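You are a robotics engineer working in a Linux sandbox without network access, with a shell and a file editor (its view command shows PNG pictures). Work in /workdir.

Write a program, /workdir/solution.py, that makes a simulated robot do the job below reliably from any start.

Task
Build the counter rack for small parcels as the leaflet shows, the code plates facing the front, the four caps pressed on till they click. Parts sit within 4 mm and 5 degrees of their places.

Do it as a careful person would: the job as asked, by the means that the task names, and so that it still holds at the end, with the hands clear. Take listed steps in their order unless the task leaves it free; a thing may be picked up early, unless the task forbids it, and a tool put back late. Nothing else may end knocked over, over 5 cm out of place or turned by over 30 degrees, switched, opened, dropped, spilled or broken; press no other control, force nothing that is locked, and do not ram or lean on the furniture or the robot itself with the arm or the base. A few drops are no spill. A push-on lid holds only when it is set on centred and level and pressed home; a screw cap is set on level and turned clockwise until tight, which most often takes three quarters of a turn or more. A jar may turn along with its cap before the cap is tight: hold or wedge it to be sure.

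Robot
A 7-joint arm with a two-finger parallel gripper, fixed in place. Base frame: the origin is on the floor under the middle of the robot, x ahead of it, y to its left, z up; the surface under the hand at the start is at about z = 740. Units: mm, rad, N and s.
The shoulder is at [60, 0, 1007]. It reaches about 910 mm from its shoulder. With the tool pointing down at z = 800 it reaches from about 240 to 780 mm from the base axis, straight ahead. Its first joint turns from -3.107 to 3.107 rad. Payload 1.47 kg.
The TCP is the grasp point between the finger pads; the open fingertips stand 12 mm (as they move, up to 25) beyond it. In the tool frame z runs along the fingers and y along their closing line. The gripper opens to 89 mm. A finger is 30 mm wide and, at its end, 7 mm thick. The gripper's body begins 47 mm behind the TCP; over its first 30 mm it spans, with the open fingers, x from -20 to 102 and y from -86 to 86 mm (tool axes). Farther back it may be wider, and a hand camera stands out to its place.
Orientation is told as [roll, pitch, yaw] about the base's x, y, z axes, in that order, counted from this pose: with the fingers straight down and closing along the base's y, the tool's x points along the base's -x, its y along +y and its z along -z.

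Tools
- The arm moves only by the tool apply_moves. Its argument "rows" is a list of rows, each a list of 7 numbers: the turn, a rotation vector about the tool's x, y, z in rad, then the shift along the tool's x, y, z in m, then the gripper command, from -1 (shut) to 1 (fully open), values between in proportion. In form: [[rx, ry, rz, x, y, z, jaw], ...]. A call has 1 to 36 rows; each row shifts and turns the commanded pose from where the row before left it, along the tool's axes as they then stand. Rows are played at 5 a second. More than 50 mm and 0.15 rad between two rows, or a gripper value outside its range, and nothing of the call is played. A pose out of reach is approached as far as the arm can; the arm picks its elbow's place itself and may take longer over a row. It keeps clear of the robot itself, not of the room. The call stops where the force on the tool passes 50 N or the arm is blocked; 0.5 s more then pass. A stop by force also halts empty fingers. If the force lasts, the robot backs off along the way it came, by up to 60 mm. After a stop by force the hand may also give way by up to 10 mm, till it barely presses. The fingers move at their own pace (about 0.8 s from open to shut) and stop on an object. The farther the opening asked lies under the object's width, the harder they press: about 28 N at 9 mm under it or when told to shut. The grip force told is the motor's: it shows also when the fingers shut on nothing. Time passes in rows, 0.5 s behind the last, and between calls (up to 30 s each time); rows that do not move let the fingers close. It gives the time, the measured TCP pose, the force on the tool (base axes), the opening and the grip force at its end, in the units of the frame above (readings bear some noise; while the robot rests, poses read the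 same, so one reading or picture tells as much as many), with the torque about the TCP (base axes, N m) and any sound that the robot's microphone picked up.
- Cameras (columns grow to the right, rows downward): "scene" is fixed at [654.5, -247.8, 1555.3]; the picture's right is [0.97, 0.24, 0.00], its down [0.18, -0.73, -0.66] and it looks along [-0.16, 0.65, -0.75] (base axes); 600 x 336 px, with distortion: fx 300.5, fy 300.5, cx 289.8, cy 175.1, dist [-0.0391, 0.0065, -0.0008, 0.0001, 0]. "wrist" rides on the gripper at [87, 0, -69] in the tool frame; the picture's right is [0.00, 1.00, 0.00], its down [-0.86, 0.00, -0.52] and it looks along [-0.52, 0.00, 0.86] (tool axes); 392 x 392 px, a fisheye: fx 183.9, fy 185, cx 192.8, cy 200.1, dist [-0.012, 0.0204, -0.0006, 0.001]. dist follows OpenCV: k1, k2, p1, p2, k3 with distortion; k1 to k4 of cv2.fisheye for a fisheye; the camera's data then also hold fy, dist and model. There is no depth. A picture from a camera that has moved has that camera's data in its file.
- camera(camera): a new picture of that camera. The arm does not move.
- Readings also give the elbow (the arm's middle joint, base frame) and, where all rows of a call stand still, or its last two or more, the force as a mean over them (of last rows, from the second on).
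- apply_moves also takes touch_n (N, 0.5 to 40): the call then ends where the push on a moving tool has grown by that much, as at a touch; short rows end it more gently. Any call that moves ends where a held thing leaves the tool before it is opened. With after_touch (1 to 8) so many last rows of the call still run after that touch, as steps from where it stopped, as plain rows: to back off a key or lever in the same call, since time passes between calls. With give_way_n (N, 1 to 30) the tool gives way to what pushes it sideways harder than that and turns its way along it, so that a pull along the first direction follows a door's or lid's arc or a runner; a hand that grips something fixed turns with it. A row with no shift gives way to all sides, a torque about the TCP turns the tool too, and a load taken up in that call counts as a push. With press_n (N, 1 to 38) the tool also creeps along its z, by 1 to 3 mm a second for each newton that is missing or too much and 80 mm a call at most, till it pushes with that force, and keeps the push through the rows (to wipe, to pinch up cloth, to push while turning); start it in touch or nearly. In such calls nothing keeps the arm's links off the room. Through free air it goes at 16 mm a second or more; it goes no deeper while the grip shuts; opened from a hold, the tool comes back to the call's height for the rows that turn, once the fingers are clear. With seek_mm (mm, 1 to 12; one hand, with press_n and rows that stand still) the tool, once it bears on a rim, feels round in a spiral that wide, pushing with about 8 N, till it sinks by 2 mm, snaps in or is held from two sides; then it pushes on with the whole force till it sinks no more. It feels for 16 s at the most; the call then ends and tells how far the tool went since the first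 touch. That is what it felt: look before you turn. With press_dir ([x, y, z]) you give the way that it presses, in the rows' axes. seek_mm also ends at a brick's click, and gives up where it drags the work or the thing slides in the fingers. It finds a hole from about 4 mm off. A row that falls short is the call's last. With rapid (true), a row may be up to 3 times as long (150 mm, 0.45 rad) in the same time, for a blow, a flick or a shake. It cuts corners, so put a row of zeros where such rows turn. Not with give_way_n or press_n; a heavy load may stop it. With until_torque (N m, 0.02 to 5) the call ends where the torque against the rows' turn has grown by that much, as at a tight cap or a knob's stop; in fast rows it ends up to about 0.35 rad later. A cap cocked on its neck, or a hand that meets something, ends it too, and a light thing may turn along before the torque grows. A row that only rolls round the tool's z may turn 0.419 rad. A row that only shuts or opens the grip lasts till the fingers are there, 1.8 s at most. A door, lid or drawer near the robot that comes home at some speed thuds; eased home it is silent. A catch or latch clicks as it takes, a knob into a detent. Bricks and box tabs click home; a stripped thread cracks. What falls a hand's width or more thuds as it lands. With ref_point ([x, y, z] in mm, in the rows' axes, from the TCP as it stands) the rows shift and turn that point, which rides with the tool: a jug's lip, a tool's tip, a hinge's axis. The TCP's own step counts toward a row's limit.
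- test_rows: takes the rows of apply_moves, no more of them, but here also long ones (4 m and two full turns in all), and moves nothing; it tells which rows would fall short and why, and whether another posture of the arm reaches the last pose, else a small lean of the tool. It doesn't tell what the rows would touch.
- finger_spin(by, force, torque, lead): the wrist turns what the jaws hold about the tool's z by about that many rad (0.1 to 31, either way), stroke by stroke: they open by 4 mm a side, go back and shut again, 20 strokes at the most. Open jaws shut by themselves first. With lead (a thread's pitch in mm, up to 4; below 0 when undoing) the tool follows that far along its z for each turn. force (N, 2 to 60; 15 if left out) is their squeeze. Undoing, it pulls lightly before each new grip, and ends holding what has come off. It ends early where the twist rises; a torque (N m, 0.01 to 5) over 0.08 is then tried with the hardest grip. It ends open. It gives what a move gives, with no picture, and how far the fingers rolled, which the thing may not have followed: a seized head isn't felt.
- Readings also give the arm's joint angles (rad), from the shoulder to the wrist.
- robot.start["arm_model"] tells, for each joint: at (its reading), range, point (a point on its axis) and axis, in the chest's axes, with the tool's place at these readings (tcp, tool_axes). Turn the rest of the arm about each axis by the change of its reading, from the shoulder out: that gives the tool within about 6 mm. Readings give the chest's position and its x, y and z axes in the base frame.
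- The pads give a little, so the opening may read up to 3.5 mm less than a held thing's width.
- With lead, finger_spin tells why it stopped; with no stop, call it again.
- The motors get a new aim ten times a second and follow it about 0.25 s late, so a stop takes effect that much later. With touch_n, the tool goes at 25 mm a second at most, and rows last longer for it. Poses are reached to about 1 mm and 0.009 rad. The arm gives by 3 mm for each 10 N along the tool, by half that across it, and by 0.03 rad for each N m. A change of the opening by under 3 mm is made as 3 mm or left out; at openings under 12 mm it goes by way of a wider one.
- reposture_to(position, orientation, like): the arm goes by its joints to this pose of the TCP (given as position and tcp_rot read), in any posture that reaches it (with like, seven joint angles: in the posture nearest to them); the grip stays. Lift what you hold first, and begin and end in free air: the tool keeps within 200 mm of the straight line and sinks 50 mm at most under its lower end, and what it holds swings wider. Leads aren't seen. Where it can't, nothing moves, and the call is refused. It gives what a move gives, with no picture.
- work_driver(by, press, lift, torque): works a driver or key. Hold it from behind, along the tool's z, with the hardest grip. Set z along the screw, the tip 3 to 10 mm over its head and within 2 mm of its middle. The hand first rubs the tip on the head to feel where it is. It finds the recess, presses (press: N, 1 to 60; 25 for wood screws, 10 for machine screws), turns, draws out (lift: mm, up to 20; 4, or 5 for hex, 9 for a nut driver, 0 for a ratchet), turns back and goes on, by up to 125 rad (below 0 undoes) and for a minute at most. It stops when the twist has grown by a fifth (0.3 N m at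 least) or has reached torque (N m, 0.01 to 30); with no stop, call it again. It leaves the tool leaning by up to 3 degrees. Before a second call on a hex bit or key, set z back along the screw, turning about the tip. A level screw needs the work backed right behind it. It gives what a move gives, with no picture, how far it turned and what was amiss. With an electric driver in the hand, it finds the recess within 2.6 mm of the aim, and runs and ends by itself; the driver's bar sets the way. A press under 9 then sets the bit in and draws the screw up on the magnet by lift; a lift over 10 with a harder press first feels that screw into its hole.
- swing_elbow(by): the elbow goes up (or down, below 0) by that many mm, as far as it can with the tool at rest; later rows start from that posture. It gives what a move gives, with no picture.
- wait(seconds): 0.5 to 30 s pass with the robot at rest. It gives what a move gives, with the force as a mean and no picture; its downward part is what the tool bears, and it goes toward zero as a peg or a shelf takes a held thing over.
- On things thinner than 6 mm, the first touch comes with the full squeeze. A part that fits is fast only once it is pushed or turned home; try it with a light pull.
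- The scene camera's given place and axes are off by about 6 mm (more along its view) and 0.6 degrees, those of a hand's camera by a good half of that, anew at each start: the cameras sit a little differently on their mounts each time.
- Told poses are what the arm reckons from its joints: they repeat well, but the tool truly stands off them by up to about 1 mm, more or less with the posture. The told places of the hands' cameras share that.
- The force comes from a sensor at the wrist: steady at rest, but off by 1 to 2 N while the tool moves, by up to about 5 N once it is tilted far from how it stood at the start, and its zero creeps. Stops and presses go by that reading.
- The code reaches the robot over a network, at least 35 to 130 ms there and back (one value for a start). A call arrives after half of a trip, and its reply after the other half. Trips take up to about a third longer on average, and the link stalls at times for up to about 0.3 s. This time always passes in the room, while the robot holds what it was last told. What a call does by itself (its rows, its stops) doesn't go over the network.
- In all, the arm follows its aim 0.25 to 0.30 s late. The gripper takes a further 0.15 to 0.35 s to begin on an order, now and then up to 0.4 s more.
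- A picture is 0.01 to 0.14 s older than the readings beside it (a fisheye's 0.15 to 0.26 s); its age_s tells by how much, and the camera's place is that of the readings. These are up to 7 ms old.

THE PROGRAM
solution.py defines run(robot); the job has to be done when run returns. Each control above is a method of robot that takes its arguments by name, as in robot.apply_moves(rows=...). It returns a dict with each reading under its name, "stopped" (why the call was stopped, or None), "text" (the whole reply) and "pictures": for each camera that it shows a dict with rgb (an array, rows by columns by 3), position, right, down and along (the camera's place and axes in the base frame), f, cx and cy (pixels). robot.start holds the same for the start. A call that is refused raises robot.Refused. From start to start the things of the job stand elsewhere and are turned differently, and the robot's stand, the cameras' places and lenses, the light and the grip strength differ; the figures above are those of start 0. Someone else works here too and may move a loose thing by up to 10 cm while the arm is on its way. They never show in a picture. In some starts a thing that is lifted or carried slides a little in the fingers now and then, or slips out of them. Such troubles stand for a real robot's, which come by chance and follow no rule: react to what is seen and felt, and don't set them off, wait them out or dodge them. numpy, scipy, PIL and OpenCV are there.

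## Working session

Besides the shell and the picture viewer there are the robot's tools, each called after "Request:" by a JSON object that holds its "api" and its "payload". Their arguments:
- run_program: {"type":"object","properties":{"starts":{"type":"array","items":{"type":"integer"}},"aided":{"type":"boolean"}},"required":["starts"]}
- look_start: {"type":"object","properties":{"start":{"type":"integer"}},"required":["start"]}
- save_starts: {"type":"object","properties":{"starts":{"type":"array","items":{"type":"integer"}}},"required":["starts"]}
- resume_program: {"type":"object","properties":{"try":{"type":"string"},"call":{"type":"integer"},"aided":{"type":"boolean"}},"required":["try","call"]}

Start 0 reads:
clock: 0.0
position: [411.1, 101.1, 1076.2]
tcp_rot: [0.002, 0.0, -0.002]
force: [0.0, 0.0, 0.0]
ft_torque: [0.0, 0.0, 0.0]
grip_width: 88.9
finger_force: 0.0
joint angles: [1.342, -0.607, -0.778, 2.084, -0.412, 1.522, -2.456]
elbow: [65.2, -141.1, 1268.8]
chest position: [0.0, -0.2, 1006.9]
chest axes: [[1.0, 0.0, 0.0], [0.0, 1.0, 0.0], [0.0, 0.0, 1.0]]
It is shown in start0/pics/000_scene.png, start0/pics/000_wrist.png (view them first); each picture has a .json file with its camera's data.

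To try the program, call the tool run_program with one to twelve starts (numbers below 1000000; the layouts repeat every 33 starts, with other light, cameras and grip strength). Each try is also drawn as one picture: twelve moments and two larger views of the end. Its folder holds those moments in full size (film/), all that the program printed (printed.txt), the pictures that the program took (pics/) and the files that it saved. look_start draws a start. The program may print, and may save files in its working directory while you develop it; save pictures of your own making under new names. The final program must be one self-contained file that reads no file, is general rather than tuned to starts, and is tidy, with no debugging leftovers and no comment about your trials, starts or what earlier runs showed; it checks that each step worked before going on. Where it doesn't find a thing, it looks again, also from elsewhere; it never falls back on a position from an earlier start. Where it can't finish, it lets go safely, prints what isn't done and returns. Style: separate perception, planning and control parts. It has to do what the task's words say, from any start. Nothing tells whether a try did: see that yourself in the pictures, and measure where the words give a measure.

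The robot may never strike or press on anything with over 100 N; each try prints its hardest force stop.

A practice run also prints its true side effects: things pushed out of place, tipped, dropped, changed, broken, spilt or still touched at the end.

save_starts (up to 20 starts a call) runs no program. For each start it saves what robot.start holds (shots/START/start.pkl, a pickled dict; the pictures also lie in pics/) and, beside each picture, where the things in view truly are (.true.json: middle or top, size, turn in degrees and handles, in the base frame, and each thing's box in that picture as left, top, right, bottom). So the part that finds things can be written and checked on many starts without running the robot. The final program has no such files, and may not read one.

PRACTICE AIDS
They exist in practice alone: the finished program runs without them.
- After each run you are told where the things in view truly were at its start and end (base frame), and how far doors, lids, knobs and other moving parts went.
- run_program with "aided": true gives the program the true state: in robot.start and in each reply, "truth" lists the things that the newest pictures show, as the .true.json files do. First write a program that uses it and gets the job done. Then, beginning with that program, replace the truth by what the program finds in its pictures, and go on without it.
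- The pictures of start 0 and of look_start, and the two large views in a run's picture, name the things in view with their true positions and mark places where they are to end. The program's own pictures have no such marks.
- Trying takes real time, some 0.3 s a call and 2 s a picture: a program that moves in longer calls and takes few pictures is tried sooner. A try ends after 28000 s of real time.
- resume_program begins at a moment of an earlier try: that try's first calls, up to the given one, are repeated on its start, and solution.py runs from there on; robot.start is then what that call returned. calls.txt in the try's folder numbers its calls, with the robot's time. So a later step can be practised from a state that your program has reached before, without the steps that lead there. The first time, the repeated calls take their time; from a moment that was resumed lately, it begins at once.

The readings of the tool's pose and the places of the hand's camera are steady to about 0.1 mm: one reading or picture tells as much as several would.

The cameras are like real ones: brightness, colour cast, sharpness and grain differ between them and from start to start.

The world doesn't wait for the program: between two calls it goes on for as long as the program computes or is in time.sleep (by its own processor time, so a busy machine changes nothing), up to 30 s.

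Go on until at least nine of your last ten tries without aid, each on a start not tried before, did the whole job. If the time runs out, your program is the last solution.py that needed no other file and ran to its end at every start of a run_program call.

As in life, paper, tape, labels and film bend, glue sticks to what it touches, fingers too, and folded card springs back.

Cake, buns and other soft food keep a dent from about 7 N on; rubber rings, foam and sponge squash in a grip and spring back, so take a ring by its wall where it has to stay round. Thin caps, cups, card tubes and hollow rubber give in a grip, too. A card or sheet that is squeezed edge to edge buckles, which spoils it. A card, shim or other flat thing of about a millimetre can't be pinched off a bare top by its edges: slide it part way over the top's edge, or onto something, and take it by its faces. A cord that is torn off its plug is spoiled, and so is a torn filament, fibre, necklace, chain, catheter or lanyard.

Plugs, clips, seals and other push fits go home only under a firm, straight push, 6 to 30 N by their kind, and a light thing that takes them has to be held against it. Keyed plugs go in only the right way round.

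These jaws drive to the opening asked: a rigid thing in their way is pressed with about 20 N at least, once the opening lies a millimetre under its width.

```bash
cd /workdir; ls -laR . | head -50; cat start0/pics/*.json; nproc; python3 -c "import cv2, scipy, numpy; print(cv2.__version__, scipy.__version__, numpy.__version__)"
```

```text
.:
total 16
drwxr-xr-x  4 agent agent 4096 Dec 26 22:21 .
drwxr-xr-x 22 root  root  4096 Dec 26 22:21 ..
drwxr-xr-x  2 agent agent 4096 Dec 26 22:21 pics
drwxr-xr-x  3 agent agent 4096 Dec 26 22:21 start0

./pics:
total 8
drwxr-xr-x 2 agent agent 4096 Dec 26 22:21 .
drwxr-xr-x 4 agent agent 4096 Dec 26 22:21 ..

./start0:
total 12
drwxr-xr-x 3 agent agent 4096 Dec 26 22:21 .
drwxr-xr-x 4 agent agent 4096 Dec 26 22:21 ..
drwxr-xr-x 2 agent agent 4096 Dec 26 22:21 pics

./start0/pics:
total 580
drwxr-xr-x 2 agent agent   4096 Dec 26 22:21 .
drwxr-xr-x 3 agent agent   4096 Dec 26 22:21 ..
-rw-r--r-- 1 agent agent    275 Jan  1  1970 000_scene.json
-rw-r--r-- 1 agent agent 330933 Jan  1  1970 000_scene.png
-rw-r--r-- 1 agent agent    267 Jan  1  1970 000_wrist.json
-rw-r--r-- 1 agent agent 241792 Jan  1  1970 000_wrist.png
{"position": [654.5, -247.8, 1555.3], "right": [0.9712, 0.2384, 0.0], "down": [0.1781, -0.7255, -0.6648], "along": [-0.1585, 0.6456, -0.7471], "f": 300.5, "cx": 289.8, "cy": 175.1, "fy": 300.5, "dist": [-0.0391, 0.0065, -0.0008, 0.0001, 0], "model": "radial", "age_s": 0.081}{"position": [324.9, 100.5, 1145.5], "right": [0.0029, 1.0, 0.0001], "down": [0.8572, -0.0025, 0.515], "along": [0.515, -0.0014, -0.8572], "f": 183.9, "cx": 192.8, "cy": 200.1, "fy": 185.0, "dist": [-0.012, 0.0204, -0.0006, 0.001], "model": "fisheye", "age_s": 0.251}2
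4.12.0 1.16.1 2.3.5
```

View /workdir/start0/pics/000_scene.png

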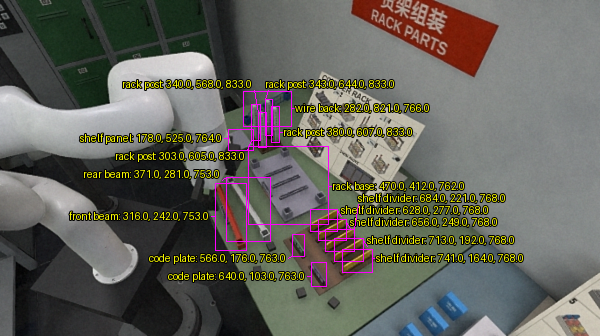

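View /workdir/start0/pics/000_wrist.png

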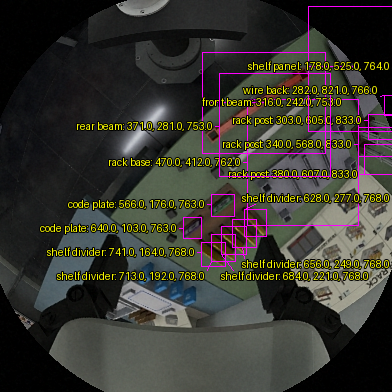

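Request:
{"api": "save_starts", "payload": {"starts": [0,1,2,3,4,5,6,7,8,9,10,11,12,13,14,15,16,17,18,19]}}

```text
shots/0: start.pkl, pics/000_scene.true.json, pics/000_wrist.true.json
shots/1: start.pkl, pics/000_scene.true.json, pics/000_wrist.true.json
shots/2: start.pkl, pics/000_scene.true.json, pics/000_wrist.true.json
shots/3: start.pkl, pics/000_scene.true.json, pics/000_wrist.true.json
shots/4: start.pkl, pics/000_scene.true.json, pics/000_wrist.true.json
shots/5: start.pkl, pics/000_scene.true.json, pics/000_wrist.true.json
shots/6: start.pkl, pics/000_scene.true.json, pics/000_wrist.true.json
shots/7: start.pkl, pics/000_scene.true.json, pics/000_wrist.true.json
shots/8: start.pkl, pics/000_scene.true.json, pics/000_wrist.true.json
shots/9: start.pkl, pics/000_scene.true.json, pics/000_wrist.true.json
shots/10: start.pkl, pics/000_scene.true.json, pics/000_wrist.true.json
shots/11: start.pkl, pics/000_scene.true.json, pics/000_wrist.true.json
shots/12: start.pkl, pics/000_scene.true.json, pics/000_wrist.true.json
shots/13: start.pkl, pics/000_scene.true.json, pics/000_wrist.true.json
shots/14: start.pkl, pics/000_scene.true.json, pics/000_wrist.true.json
shots/15: start.pkl, pics/000_scene.true.json, pics/000_wrist.true.json
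shots/16: start.pkl, pics/000_scene.true.json, pics/000_wrist.true.json
shots/17: start.pkl, pics/000_scene.true.json, pics/000_wrist.true.json
shots/18: start.pkl, pics/000_scene.true.json, pics/000_wrist.true.json
shots/19: start.pkl, pics/000_scene.true.json, pics/000_wrist.true.json
```

```bash
cd /workdir; ls -R shots | head -30; ls pics; cat shots/0/*/*.true.json shots/0/*.true.json 2>/dev/null | head -c 9000
```

```text
shots:
0
1
10
11
12
13
14
15
16
17
18
19
2
3
4
5
6
7
8
9

shots/0:
pics
start.pkl

shots/0/pics:
000_scene.json
000_scene.png
000_scene.true.json
{"time_s": 0.0, "things": [{"name": "rack base", "centre": [470.0, 412.0, 762.0], "size": [284.0, 164.0, 44.0], "yaw": -47.0, "tilt": 0, "foot_top_z": [740.0, 784.0], "box": [248, 146, 328, 224]}, {"name": "rack post", "centre": [343.0, 644.0, 833.0], "size": [22.0, 22.0, 175.0], "yaw": -45.0, "tilt": 0, "foot_top_z": [746.0, 921.0], "box": [265, 99, 272, 135]}, {"name": "rack post", "centre": [380.0, 607.0, 833.0], "size": [22.0, 22.0, 175.0], "yaw": -45.0, "tilt": 0, "foot_top_z": [746.0, 921.0], "box": [271, 106, 279, 142]}, {"name": "rack post", "centre": [303.0, 605.0, 833.0], "size": [22.0, 22.0, 175.0], "yaw": -45.0, "tilt": 0, "foot_top_z": [746.0, 921.0], "box": [251, 104, 260, 140]}, {"name": "rack post", "centre": [340.0, 568.0, 833.0], "size": [22.0, 22.0, 175.0], "yaw": -45.0, "tilt": 0, "foot_top_z": [746.0, 921.0], "box": [258, 112, 266, 147]}, {"name": "front beam", "centre": [316.0, 242.0, 753.0], "size": [274.0, 30.0, 26.0], "yaw": -51.0, "tilt": 0, "foot_top_z": [740.0, 766.0], "box": [215, 183, 246, 250]}, {"name": "rear beam", "centre": [371.0, 281.0, 753.0], "size": [274.0, 25.0, 26.0], "yaw": -44.0, "tilt": 0, "foot_top_z": [740.0, 766.0], "box": [226, 177, 270, 241]}, {"name": "shelf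 panel", "centre": [178.0, 525.0, 764.0], "size": [224.0, 111.0, 19.0], "yaw": 45.0, "tilt": 0, "foot_top_z": [754.0, 773.0], "box": [228, 129, 253, 150]}, {"name": "wire back", "centre": [282.0, 821.0, 766.0], "size": [274.0, 24.0, 52.0], "yaw": 61.0, "tilt": 0, "foot_top_z": [740.0, 792.0], "box": [243, 91, 291, 126]}, {"name": "shelf divider", "centre": [628.0, 277.0, 768.0], "size": [3.0, 100.0, 46.0], "yaw": -45.0, "tilt": 0, "foot_top_z": [745.0, 791.0], "box": [310, 209, 337, 231]}, {"name": "shelf divider", "centre": [656.0, 249.0, 768.0], "size": [3.0, 100.0, 46.0], "yaw": -45.0, "tilt": 0, "foot_top_z": [745.0, 791.0], "box": [318, 219, 346, 240]}, {"name": "shelf divider", "centre": [684.0, 221.0, 768.0], "size": [3.0, 100.0, 46.0], "yaw": -45.0, "tilt": 0, "foot_top_z": [745.0, 791.0], "box": [325, 229, 354, 251]}, {"name": "shelf divider", "centre": [713.0, 192.0, 768.0], "size": [3.0, 100.0, 46.0], "yaw": -45.0, "tilt": 0, "foot_top_z": [745.0, 791.0], "box": [334, 238, 363, 261]}, {"name": "shelf divider", "centre": [741.0, 164.0, 768.0], "size": [3.0, 100.0, 46.0], "yaw": -45.0, "tilt": 0, "foot_top_z": [745.0, 791.0], "box": [342, 249, 372, 272]}, {"name": "code plate", "centre": [566.0, 176.0, 763.0], "size": [64.0, 4.0, 36.0], "yaw": -45.0, "tilt": 0, "foot_top_z": [745.0, 781.0], "box": [292, 234, 304, 256]}, {"name": "code plate", "centre": [640.0, 103.0, 763.0], "size": [64.0, 4.0, 36.0], "yaw": -45.0, "tilt": 0, "foot_top_z": [745.0, 781.0], "box": [311, 262, 326, 286]}]}{"time_s": 0.0, "things": [{"name": "rack base", "centre": [470.0, 412.0, 762.0], "size": [284.0, 164.0, 44.0], "yaw": -47.0, "tilt": 0, "foot_top_z": [740.0, 784.0], "box": [247, 99, 358, 225]}, {"name": "rack post", "centre": [343.0, 644.0, 833.0], "size": [22.0, 22.0, 175.0], "yaw":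 -45.0, "tilt": 0, "foot_top_z": [746.0, 921.0]}, {"name": "rack post", "centre": [380.0, 607.0, 833.0], "size": [22.0, 22.0, 175.0], "yaw": -45.0, "tilt": 0, "foot_top_z": [746.0, 921.0], "box": [364, 144, 405, 174]}, {"name": "rack post", "centre": [303.0, 605.0, 833.0], "size": [22.0, 22.0, 175.0], "yaw": -45.0, "tilt": 0, "foot_top_z": [746.0, 921.0], "box": [368, 114, 400, 139]}, {"name": "rack post", "centre": [340.0, 568.0, 833.0], "size": [22.0, 22.0, 175.0], "yaw": -45.0, "tilt": 0, "foot_top_z": [746.0, 921.0], "box": [358, 127, 403, 156]}, {"name": "front beam", "centre": [316.0, 242.0, 753.0], "size": [274.0, 30.0, 26.0], "yaw": -51.0, "tilt": 0, "foot_top_z": [740.0, 766.0], "box": [202, 52, 325, 153]}, {"name": "rear beam", "centre": [371.0, 281.0, 753.0], "size": [274.0, 25.0, 26.0], "yaw": -44.0, "tilt": 0, "foot_top_z": [740.0, 766.0], "box": [219, 73, 330, 176]}, {"name": "shelf panel", "centre": [178.0, 525.0, 764.0], "size": [224.0, 111.0, 19.0], "yaw": 45.0, "tilt": 0, "foot_top_z": [754.0, 773.0], "box": [308, 6, 396, 131]}, {"name": "wire back", "centre": [282.0, 821.0, 766.0], "size": [274.0, 24.0, 52.0], "yaw": 61.0, "tilt": 0, "foot_top_z": [740.0, 792.0], "box": [384, 95, 395, 115]}, {"name": "shelf divider", "centre": [628.0, 277.0, 768.0], "size": [3.0, 100.0, 46.0], "yaw": -45.0, "tilt": 0, "foot_top_z": [745.0, 791.0], "box": [244, 209, 266, 236]}, {"name": "shelf divider", "centre": [656.0, 249.0, 768.0], "size": [3.0, 100.0, 46.0], "yaw": -45.0, "tilt": 0, "foot_top_z": [745.0, 791.0], "box": [232, 219, 256, 247]}, {"name": "shelf divider", "centre": [684.0, 221.0, 768.0], "size": [3.0, 100.0, 46.0], "yaw": -45.0, "tilt": 0, "foot_top_z": [745.0, 791.0], "box": [221, 226, 246, 254]}, {"name": "shelf divider", "centre": [713.0, 192.0, 768.0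], "size": [3.0, 100.0, 46.0], "yaw": -45.0, "tilt": 0, "foot_top_z": [745.0, 791.0], "box": [211, 234, 235, 261]}, {"name": "shelf divider", "centre": [741.0, 164.0, 768.0], "size": [3.0, 100.0, 46.0], "yaw": -45.0, "tilt": 0, "foot_top_z": [745.0, 791.0], "box": [201, 242, 225, 266]}, {"name": "code plate", "centre": [566.0, 176.0, 763.0], "size": [64.0, 4.0, 36.0], "yaw": -45.0, "tilt": 0, "foot_top_z": [745.0, 781.0], "box": [211, 194, 234, 216]}, {"name": "code plate", "centre": [640.0, 103.0, 763.0], "size": [64.0, 4.0, 36.0], "yaw": -45.0, "tilt": 0, "foot_top_z": [745.0, 781.0], "box": [183, 217, 201, 238]}]}
```

```bash
cd /workdir; mkdir -p dev; cat > dev/m.py <<'E'
import pickle, numpy as np, cv2, json
s=pickle.load(open('shots/0/start.pkl','rb'))
for k,v in s.items():
    if k=='pictures':
        for c,p in v.items():
            print(c,{a:(b if a!='rgb' else b.shape) for a,b in p.items()})
    else: print(k,v)
ims=[cv2.imread(f'shots/{i}/pics/000_scene.png') for i in range(20)]
cv2.imwrite('dev/a.png',np.vstack([np.hstack(ims[r*3:r*3+3]) for r in range(3)]))
cv2.imwrite('dev/b.png',np.vstack([np.hstack(ims[9+r*3:9+r*3+3]) for r in range(3)]))
cv2.imwrite('dev/c.png',cv2.resize(ims[0][50:336,180:460],None,fx=4.5,fy=4.5,interpolation=cv2.INTER_CUBIC))
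E
python3 dev/m.py
```

```text
stopped None
text clock: 0.0
position: [411.1, 101.1, 1076.2]
tcp_rot: [0.002, 0.0, -0.002]
force: [0.0, 0.0, 0.0]
ft_torque: [0.0, 0.0, 0.0]
grip_width: 88.9
finger_force: 0.0
joint angles: [1.342, -0.607, -0.778, 2.084, -0.412, 1.522, -2.456]
elbow: [65.2, -141.1, 1268.8]
chest position: [0.0, -0.2, 1006.9]
chest axes: [[1.0, 0.0, 0.0], [0.0, 1.0, 0.0], [0.0, 0.0, 1.0]]
clock 0.0
position [411.1, 101.1, 1076.2]
tcp_rot [0.002, 0.0, -0.002]
force [0.0, 0.0, 0.0]
ft_torque [0.0, 0.0, 0.0]
grip_width 88.9
finger_force 0.0
joint angles [1.342, -0.607, -0.778, 2.084, -0.412, 1.522, -2.456]
elbow [65.2, -141.1, 1268.8]
chest position [0.0, -0.2, 1006.9]
chest axes [[1.0, 0.0, 0.0], [0.0, 1.0, 0.0], [0.0, 0.0, 1.0]]
scene {'position': array([ 654.5, -247.8, 1555.3]), 'right': array([0.9712, 0.2384, 0.    ]), 'down': array([ 0.1781, -0.7255, -0.6648]), 'along': array([-0.1585,  0.6456, -0.7471]), 'f': 300.5, 'cx': 289.8, 'cy': 175.1, 'fy': 300.5, 'dist': array([-0.0391,  0.0065, -0.0008,  0.0001,  0.    ]), 'model': 'radial', 'age_s': 0.081, 'rgb': (336, 600, 3)}
wrist {'position': array([ 324.9,  100.5, 1145.5]), 'right': array([2.9e-03, 1.0e+00, 1.0e-04]), 'down': array([ 0.8572, -0.0025,  0.515 ]), 'along': array([ 0.515 , -0.0014, -0.8572]), 'f': 183.9, 'cx': 192.8, 'cy': 200.1, 'fy': 185.0, 'dist': array([-0.012 ,  0.0204, -0.0006,  0.001 ]), 'model': 'fisheye', 'age_s': 0.251, 'rgb': (392, 392, 3)}
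arm_model {'at': [1.34251, -0.60755, -0.77824, 2.08445, -0.41155, 1.5214, -2.4555], 'range': [[-3.05433, 3.05433], [-2.02458, 2.05949], [-3.05433, 3.05433], [-0.05236, 3.15905], [-3.05433, 3.05433], [-1.65806, 3.10669], [-3.05433, 3.05433]], 'point': [[60.0, 0.0, 0.0], [60.0, 0.0, 0.0], [22.1, -162.9, 240.6], [65.0, -141.3, 261.9], [352.6, 52.8, 315.9], [352.6, 52.8, 315.9], [411.4, 100.9, 218.9]], 'axis': [[0.0, 0.0, 1.0], [-0.974, 0.2264, 0.0], [-0.1292, -0.556, 0.8211], [-0.5631, 0.7227, 0.4007], [0.7744, 0.6308, -0.0494], [-0.6315, 0.7754, 0.0013], [-0.0008, 0.001, -1.0]], 'slides': [False, False, False, False, False, False, False], 'tcp': [411.3, 101.0, 69.1], 'tool_axes': [[-1.0, 0.0026, 0.0008], [0.0026, 1.0, 0.001], [-0.0008, 0.001, -1.0]]}
```

View /workdir/dev/a.png

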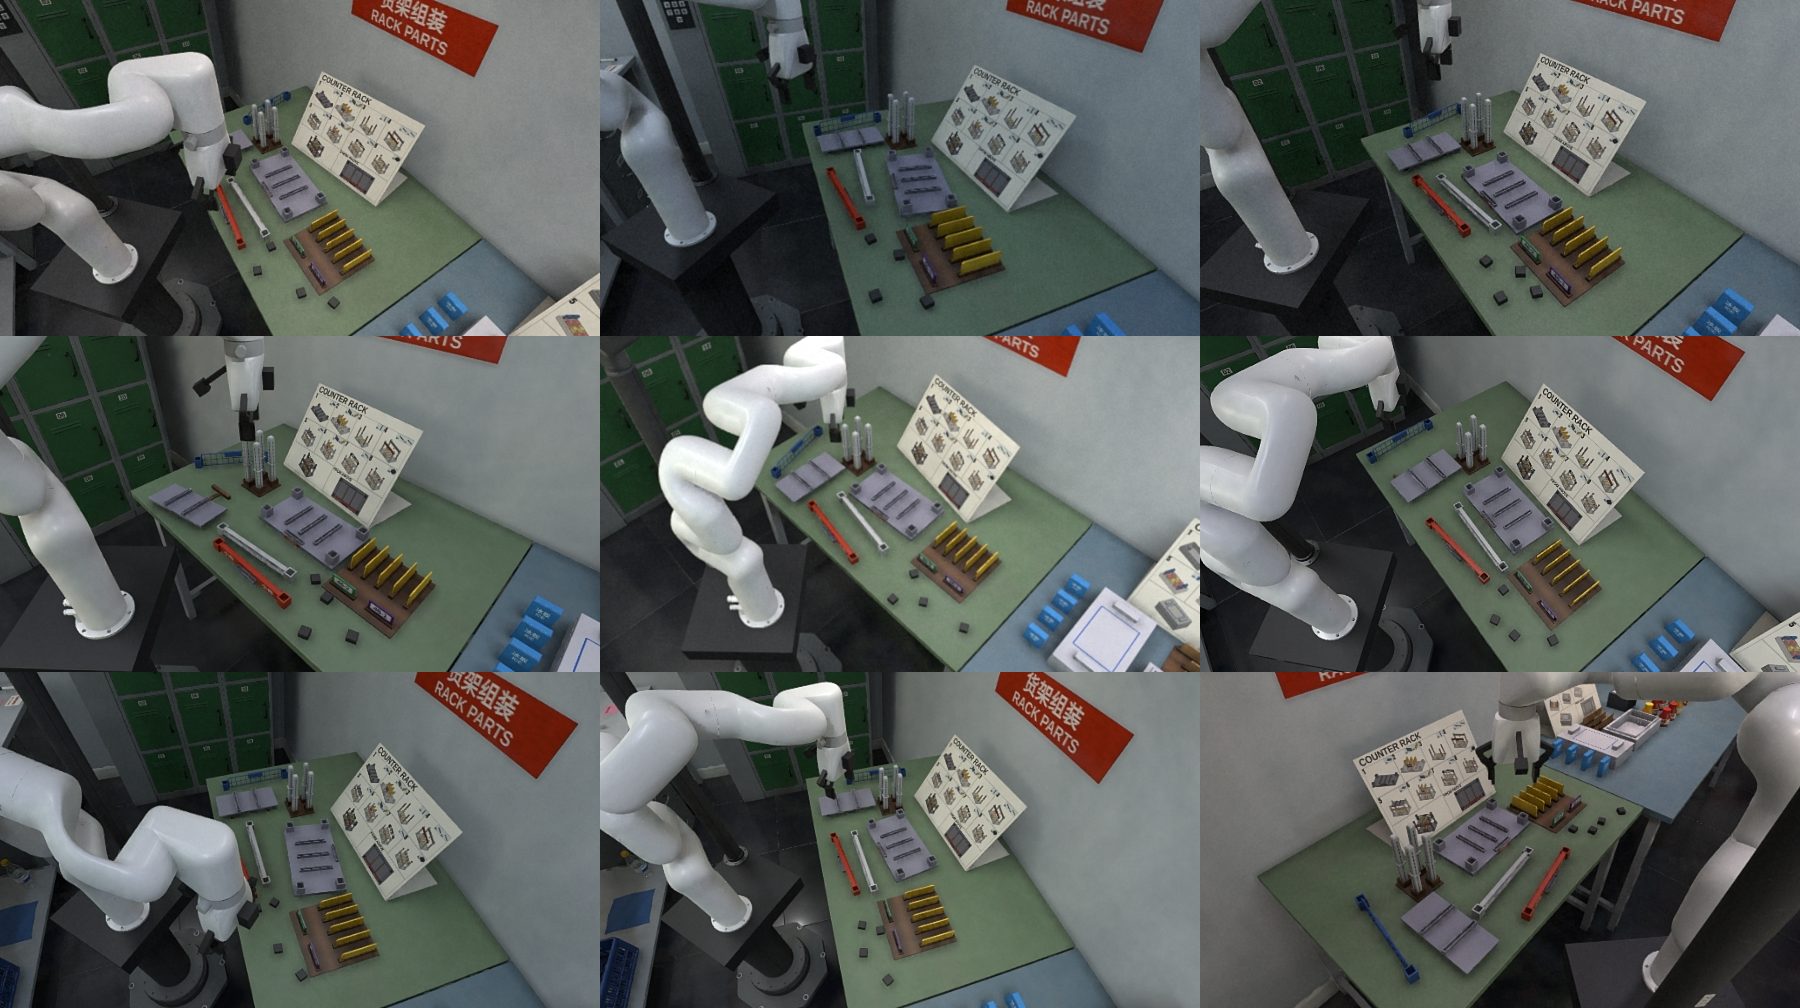

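View /workdir/dev/c.png

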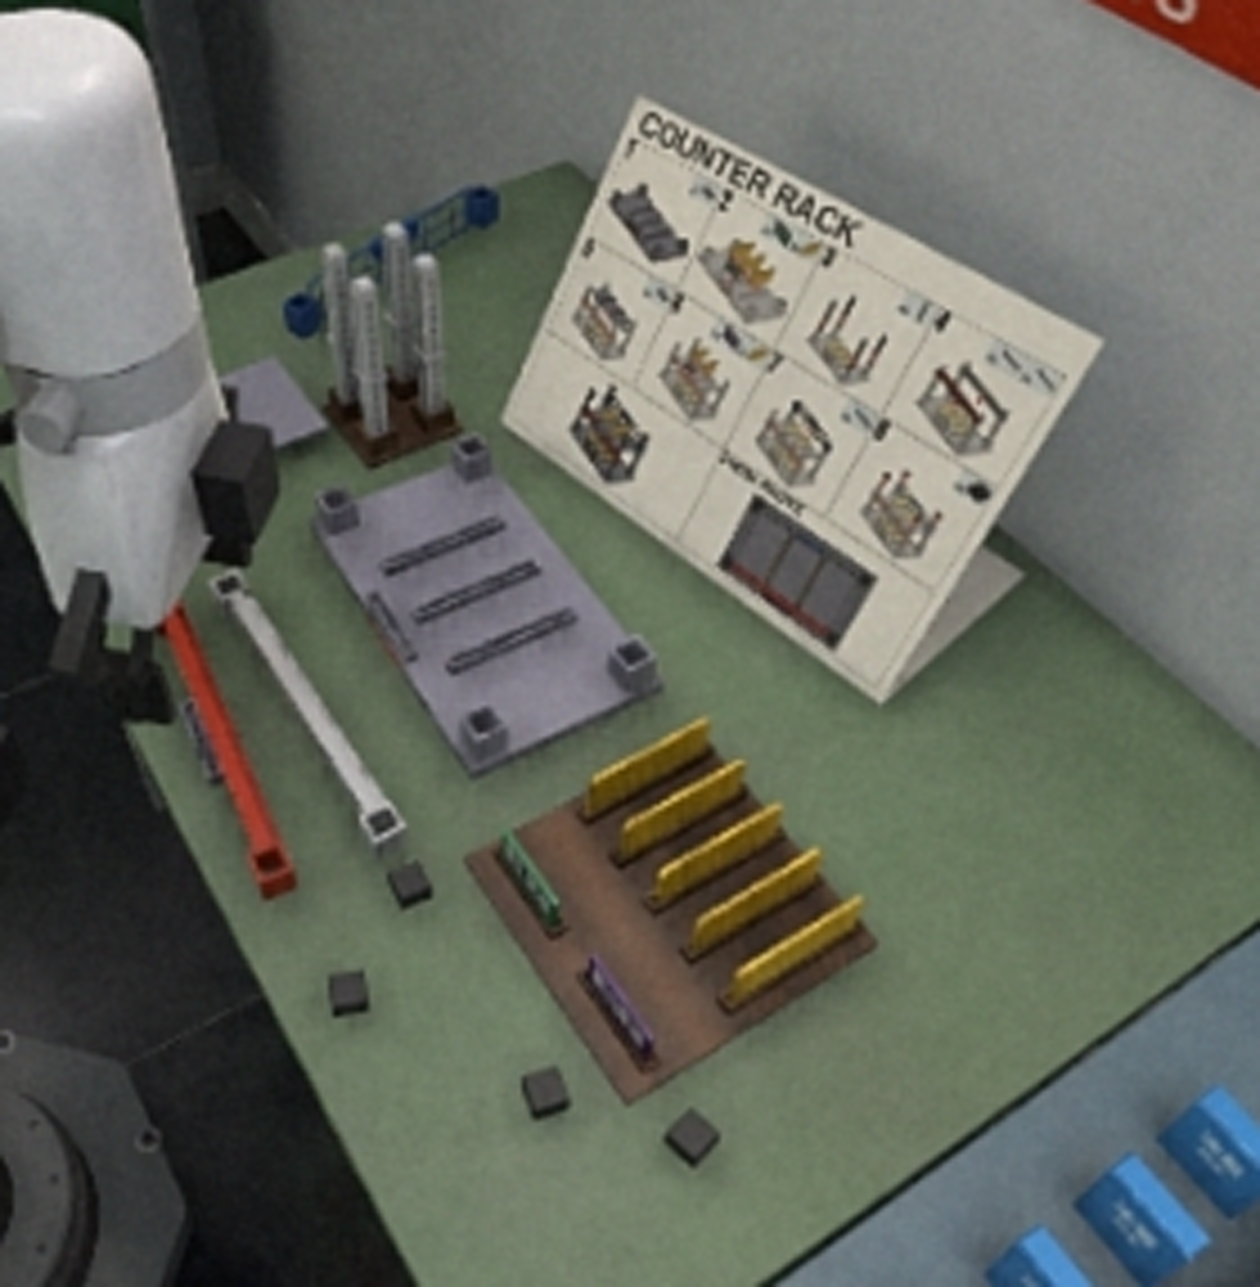

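Request:
{"api": "save_starts", "payload": {"starts": [20,21,22,23,24,25,26,27,28,29,30,31,32,33,34,35,36,37,38,39]}}

```text
shots/20: start.pkl, pics/000_scene.true.json, pics/000_wrist.true.json
shots/21: start.pkl, pics/000_scene.true.json, pics/000_wrist.true.json
shots/22: start.pkl, pics/000_scene.true.json, pics/000_wrist.true.json
shots/23: start.pkl, pics/000_scene.true.json, pics/000_wrist.true.json
shots/24: start.pkl, pics/000_scene.true.json, pics/000_wrist.true.json
shots/25: start.pkl, pics/000_scene.true.json, pics/000_wrist.true.json
shots/26: start.pkl, pics/000_scene.true.json, pics/000_wrist.true.json
shots/27: start.pkl, pics/000_scene.true.json, pics/000_wrist.true.json
shots/28: start.pkl, pics/000_scene.true.json, pics/000_wrist.true.json
shots/29: start.pkl, pics/000_scene.true.json, pics/000_wrist.true.json
shots/30: start.pkl, pics/000_scene.true.json, pics/000_wrist.true.json
shots/31: start.pkl, pics/000_scene.true.json, pics/000_wrist.true.json
shots/32: start.pkl, pics/000_scene.true.json, pics/000_wrist.true.json
shots/33: start.pkl, pics/000_scene.true.json, pics/000_wrist.true.json
shots/34: start.pkl, pics/000_scene.true.json, pics/000_wrist.true.json
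shots/35: start.pkl, pics/000_scene.true.json, pics/000_wrist.true.json
shots/36: start.pkl, pics/000_scene.true.json, pics/000_wrist.true.json
shots/37: start.pkl, pics/000_scene.true.json, pics/000_wrist.true.json
shots/38: start.pkl, pics/000_scene.true.json, pics/000_wrist.true.json
shots/39: start.pkl, pics/000_scene.true.json, pics/000_wrist.true.json
```

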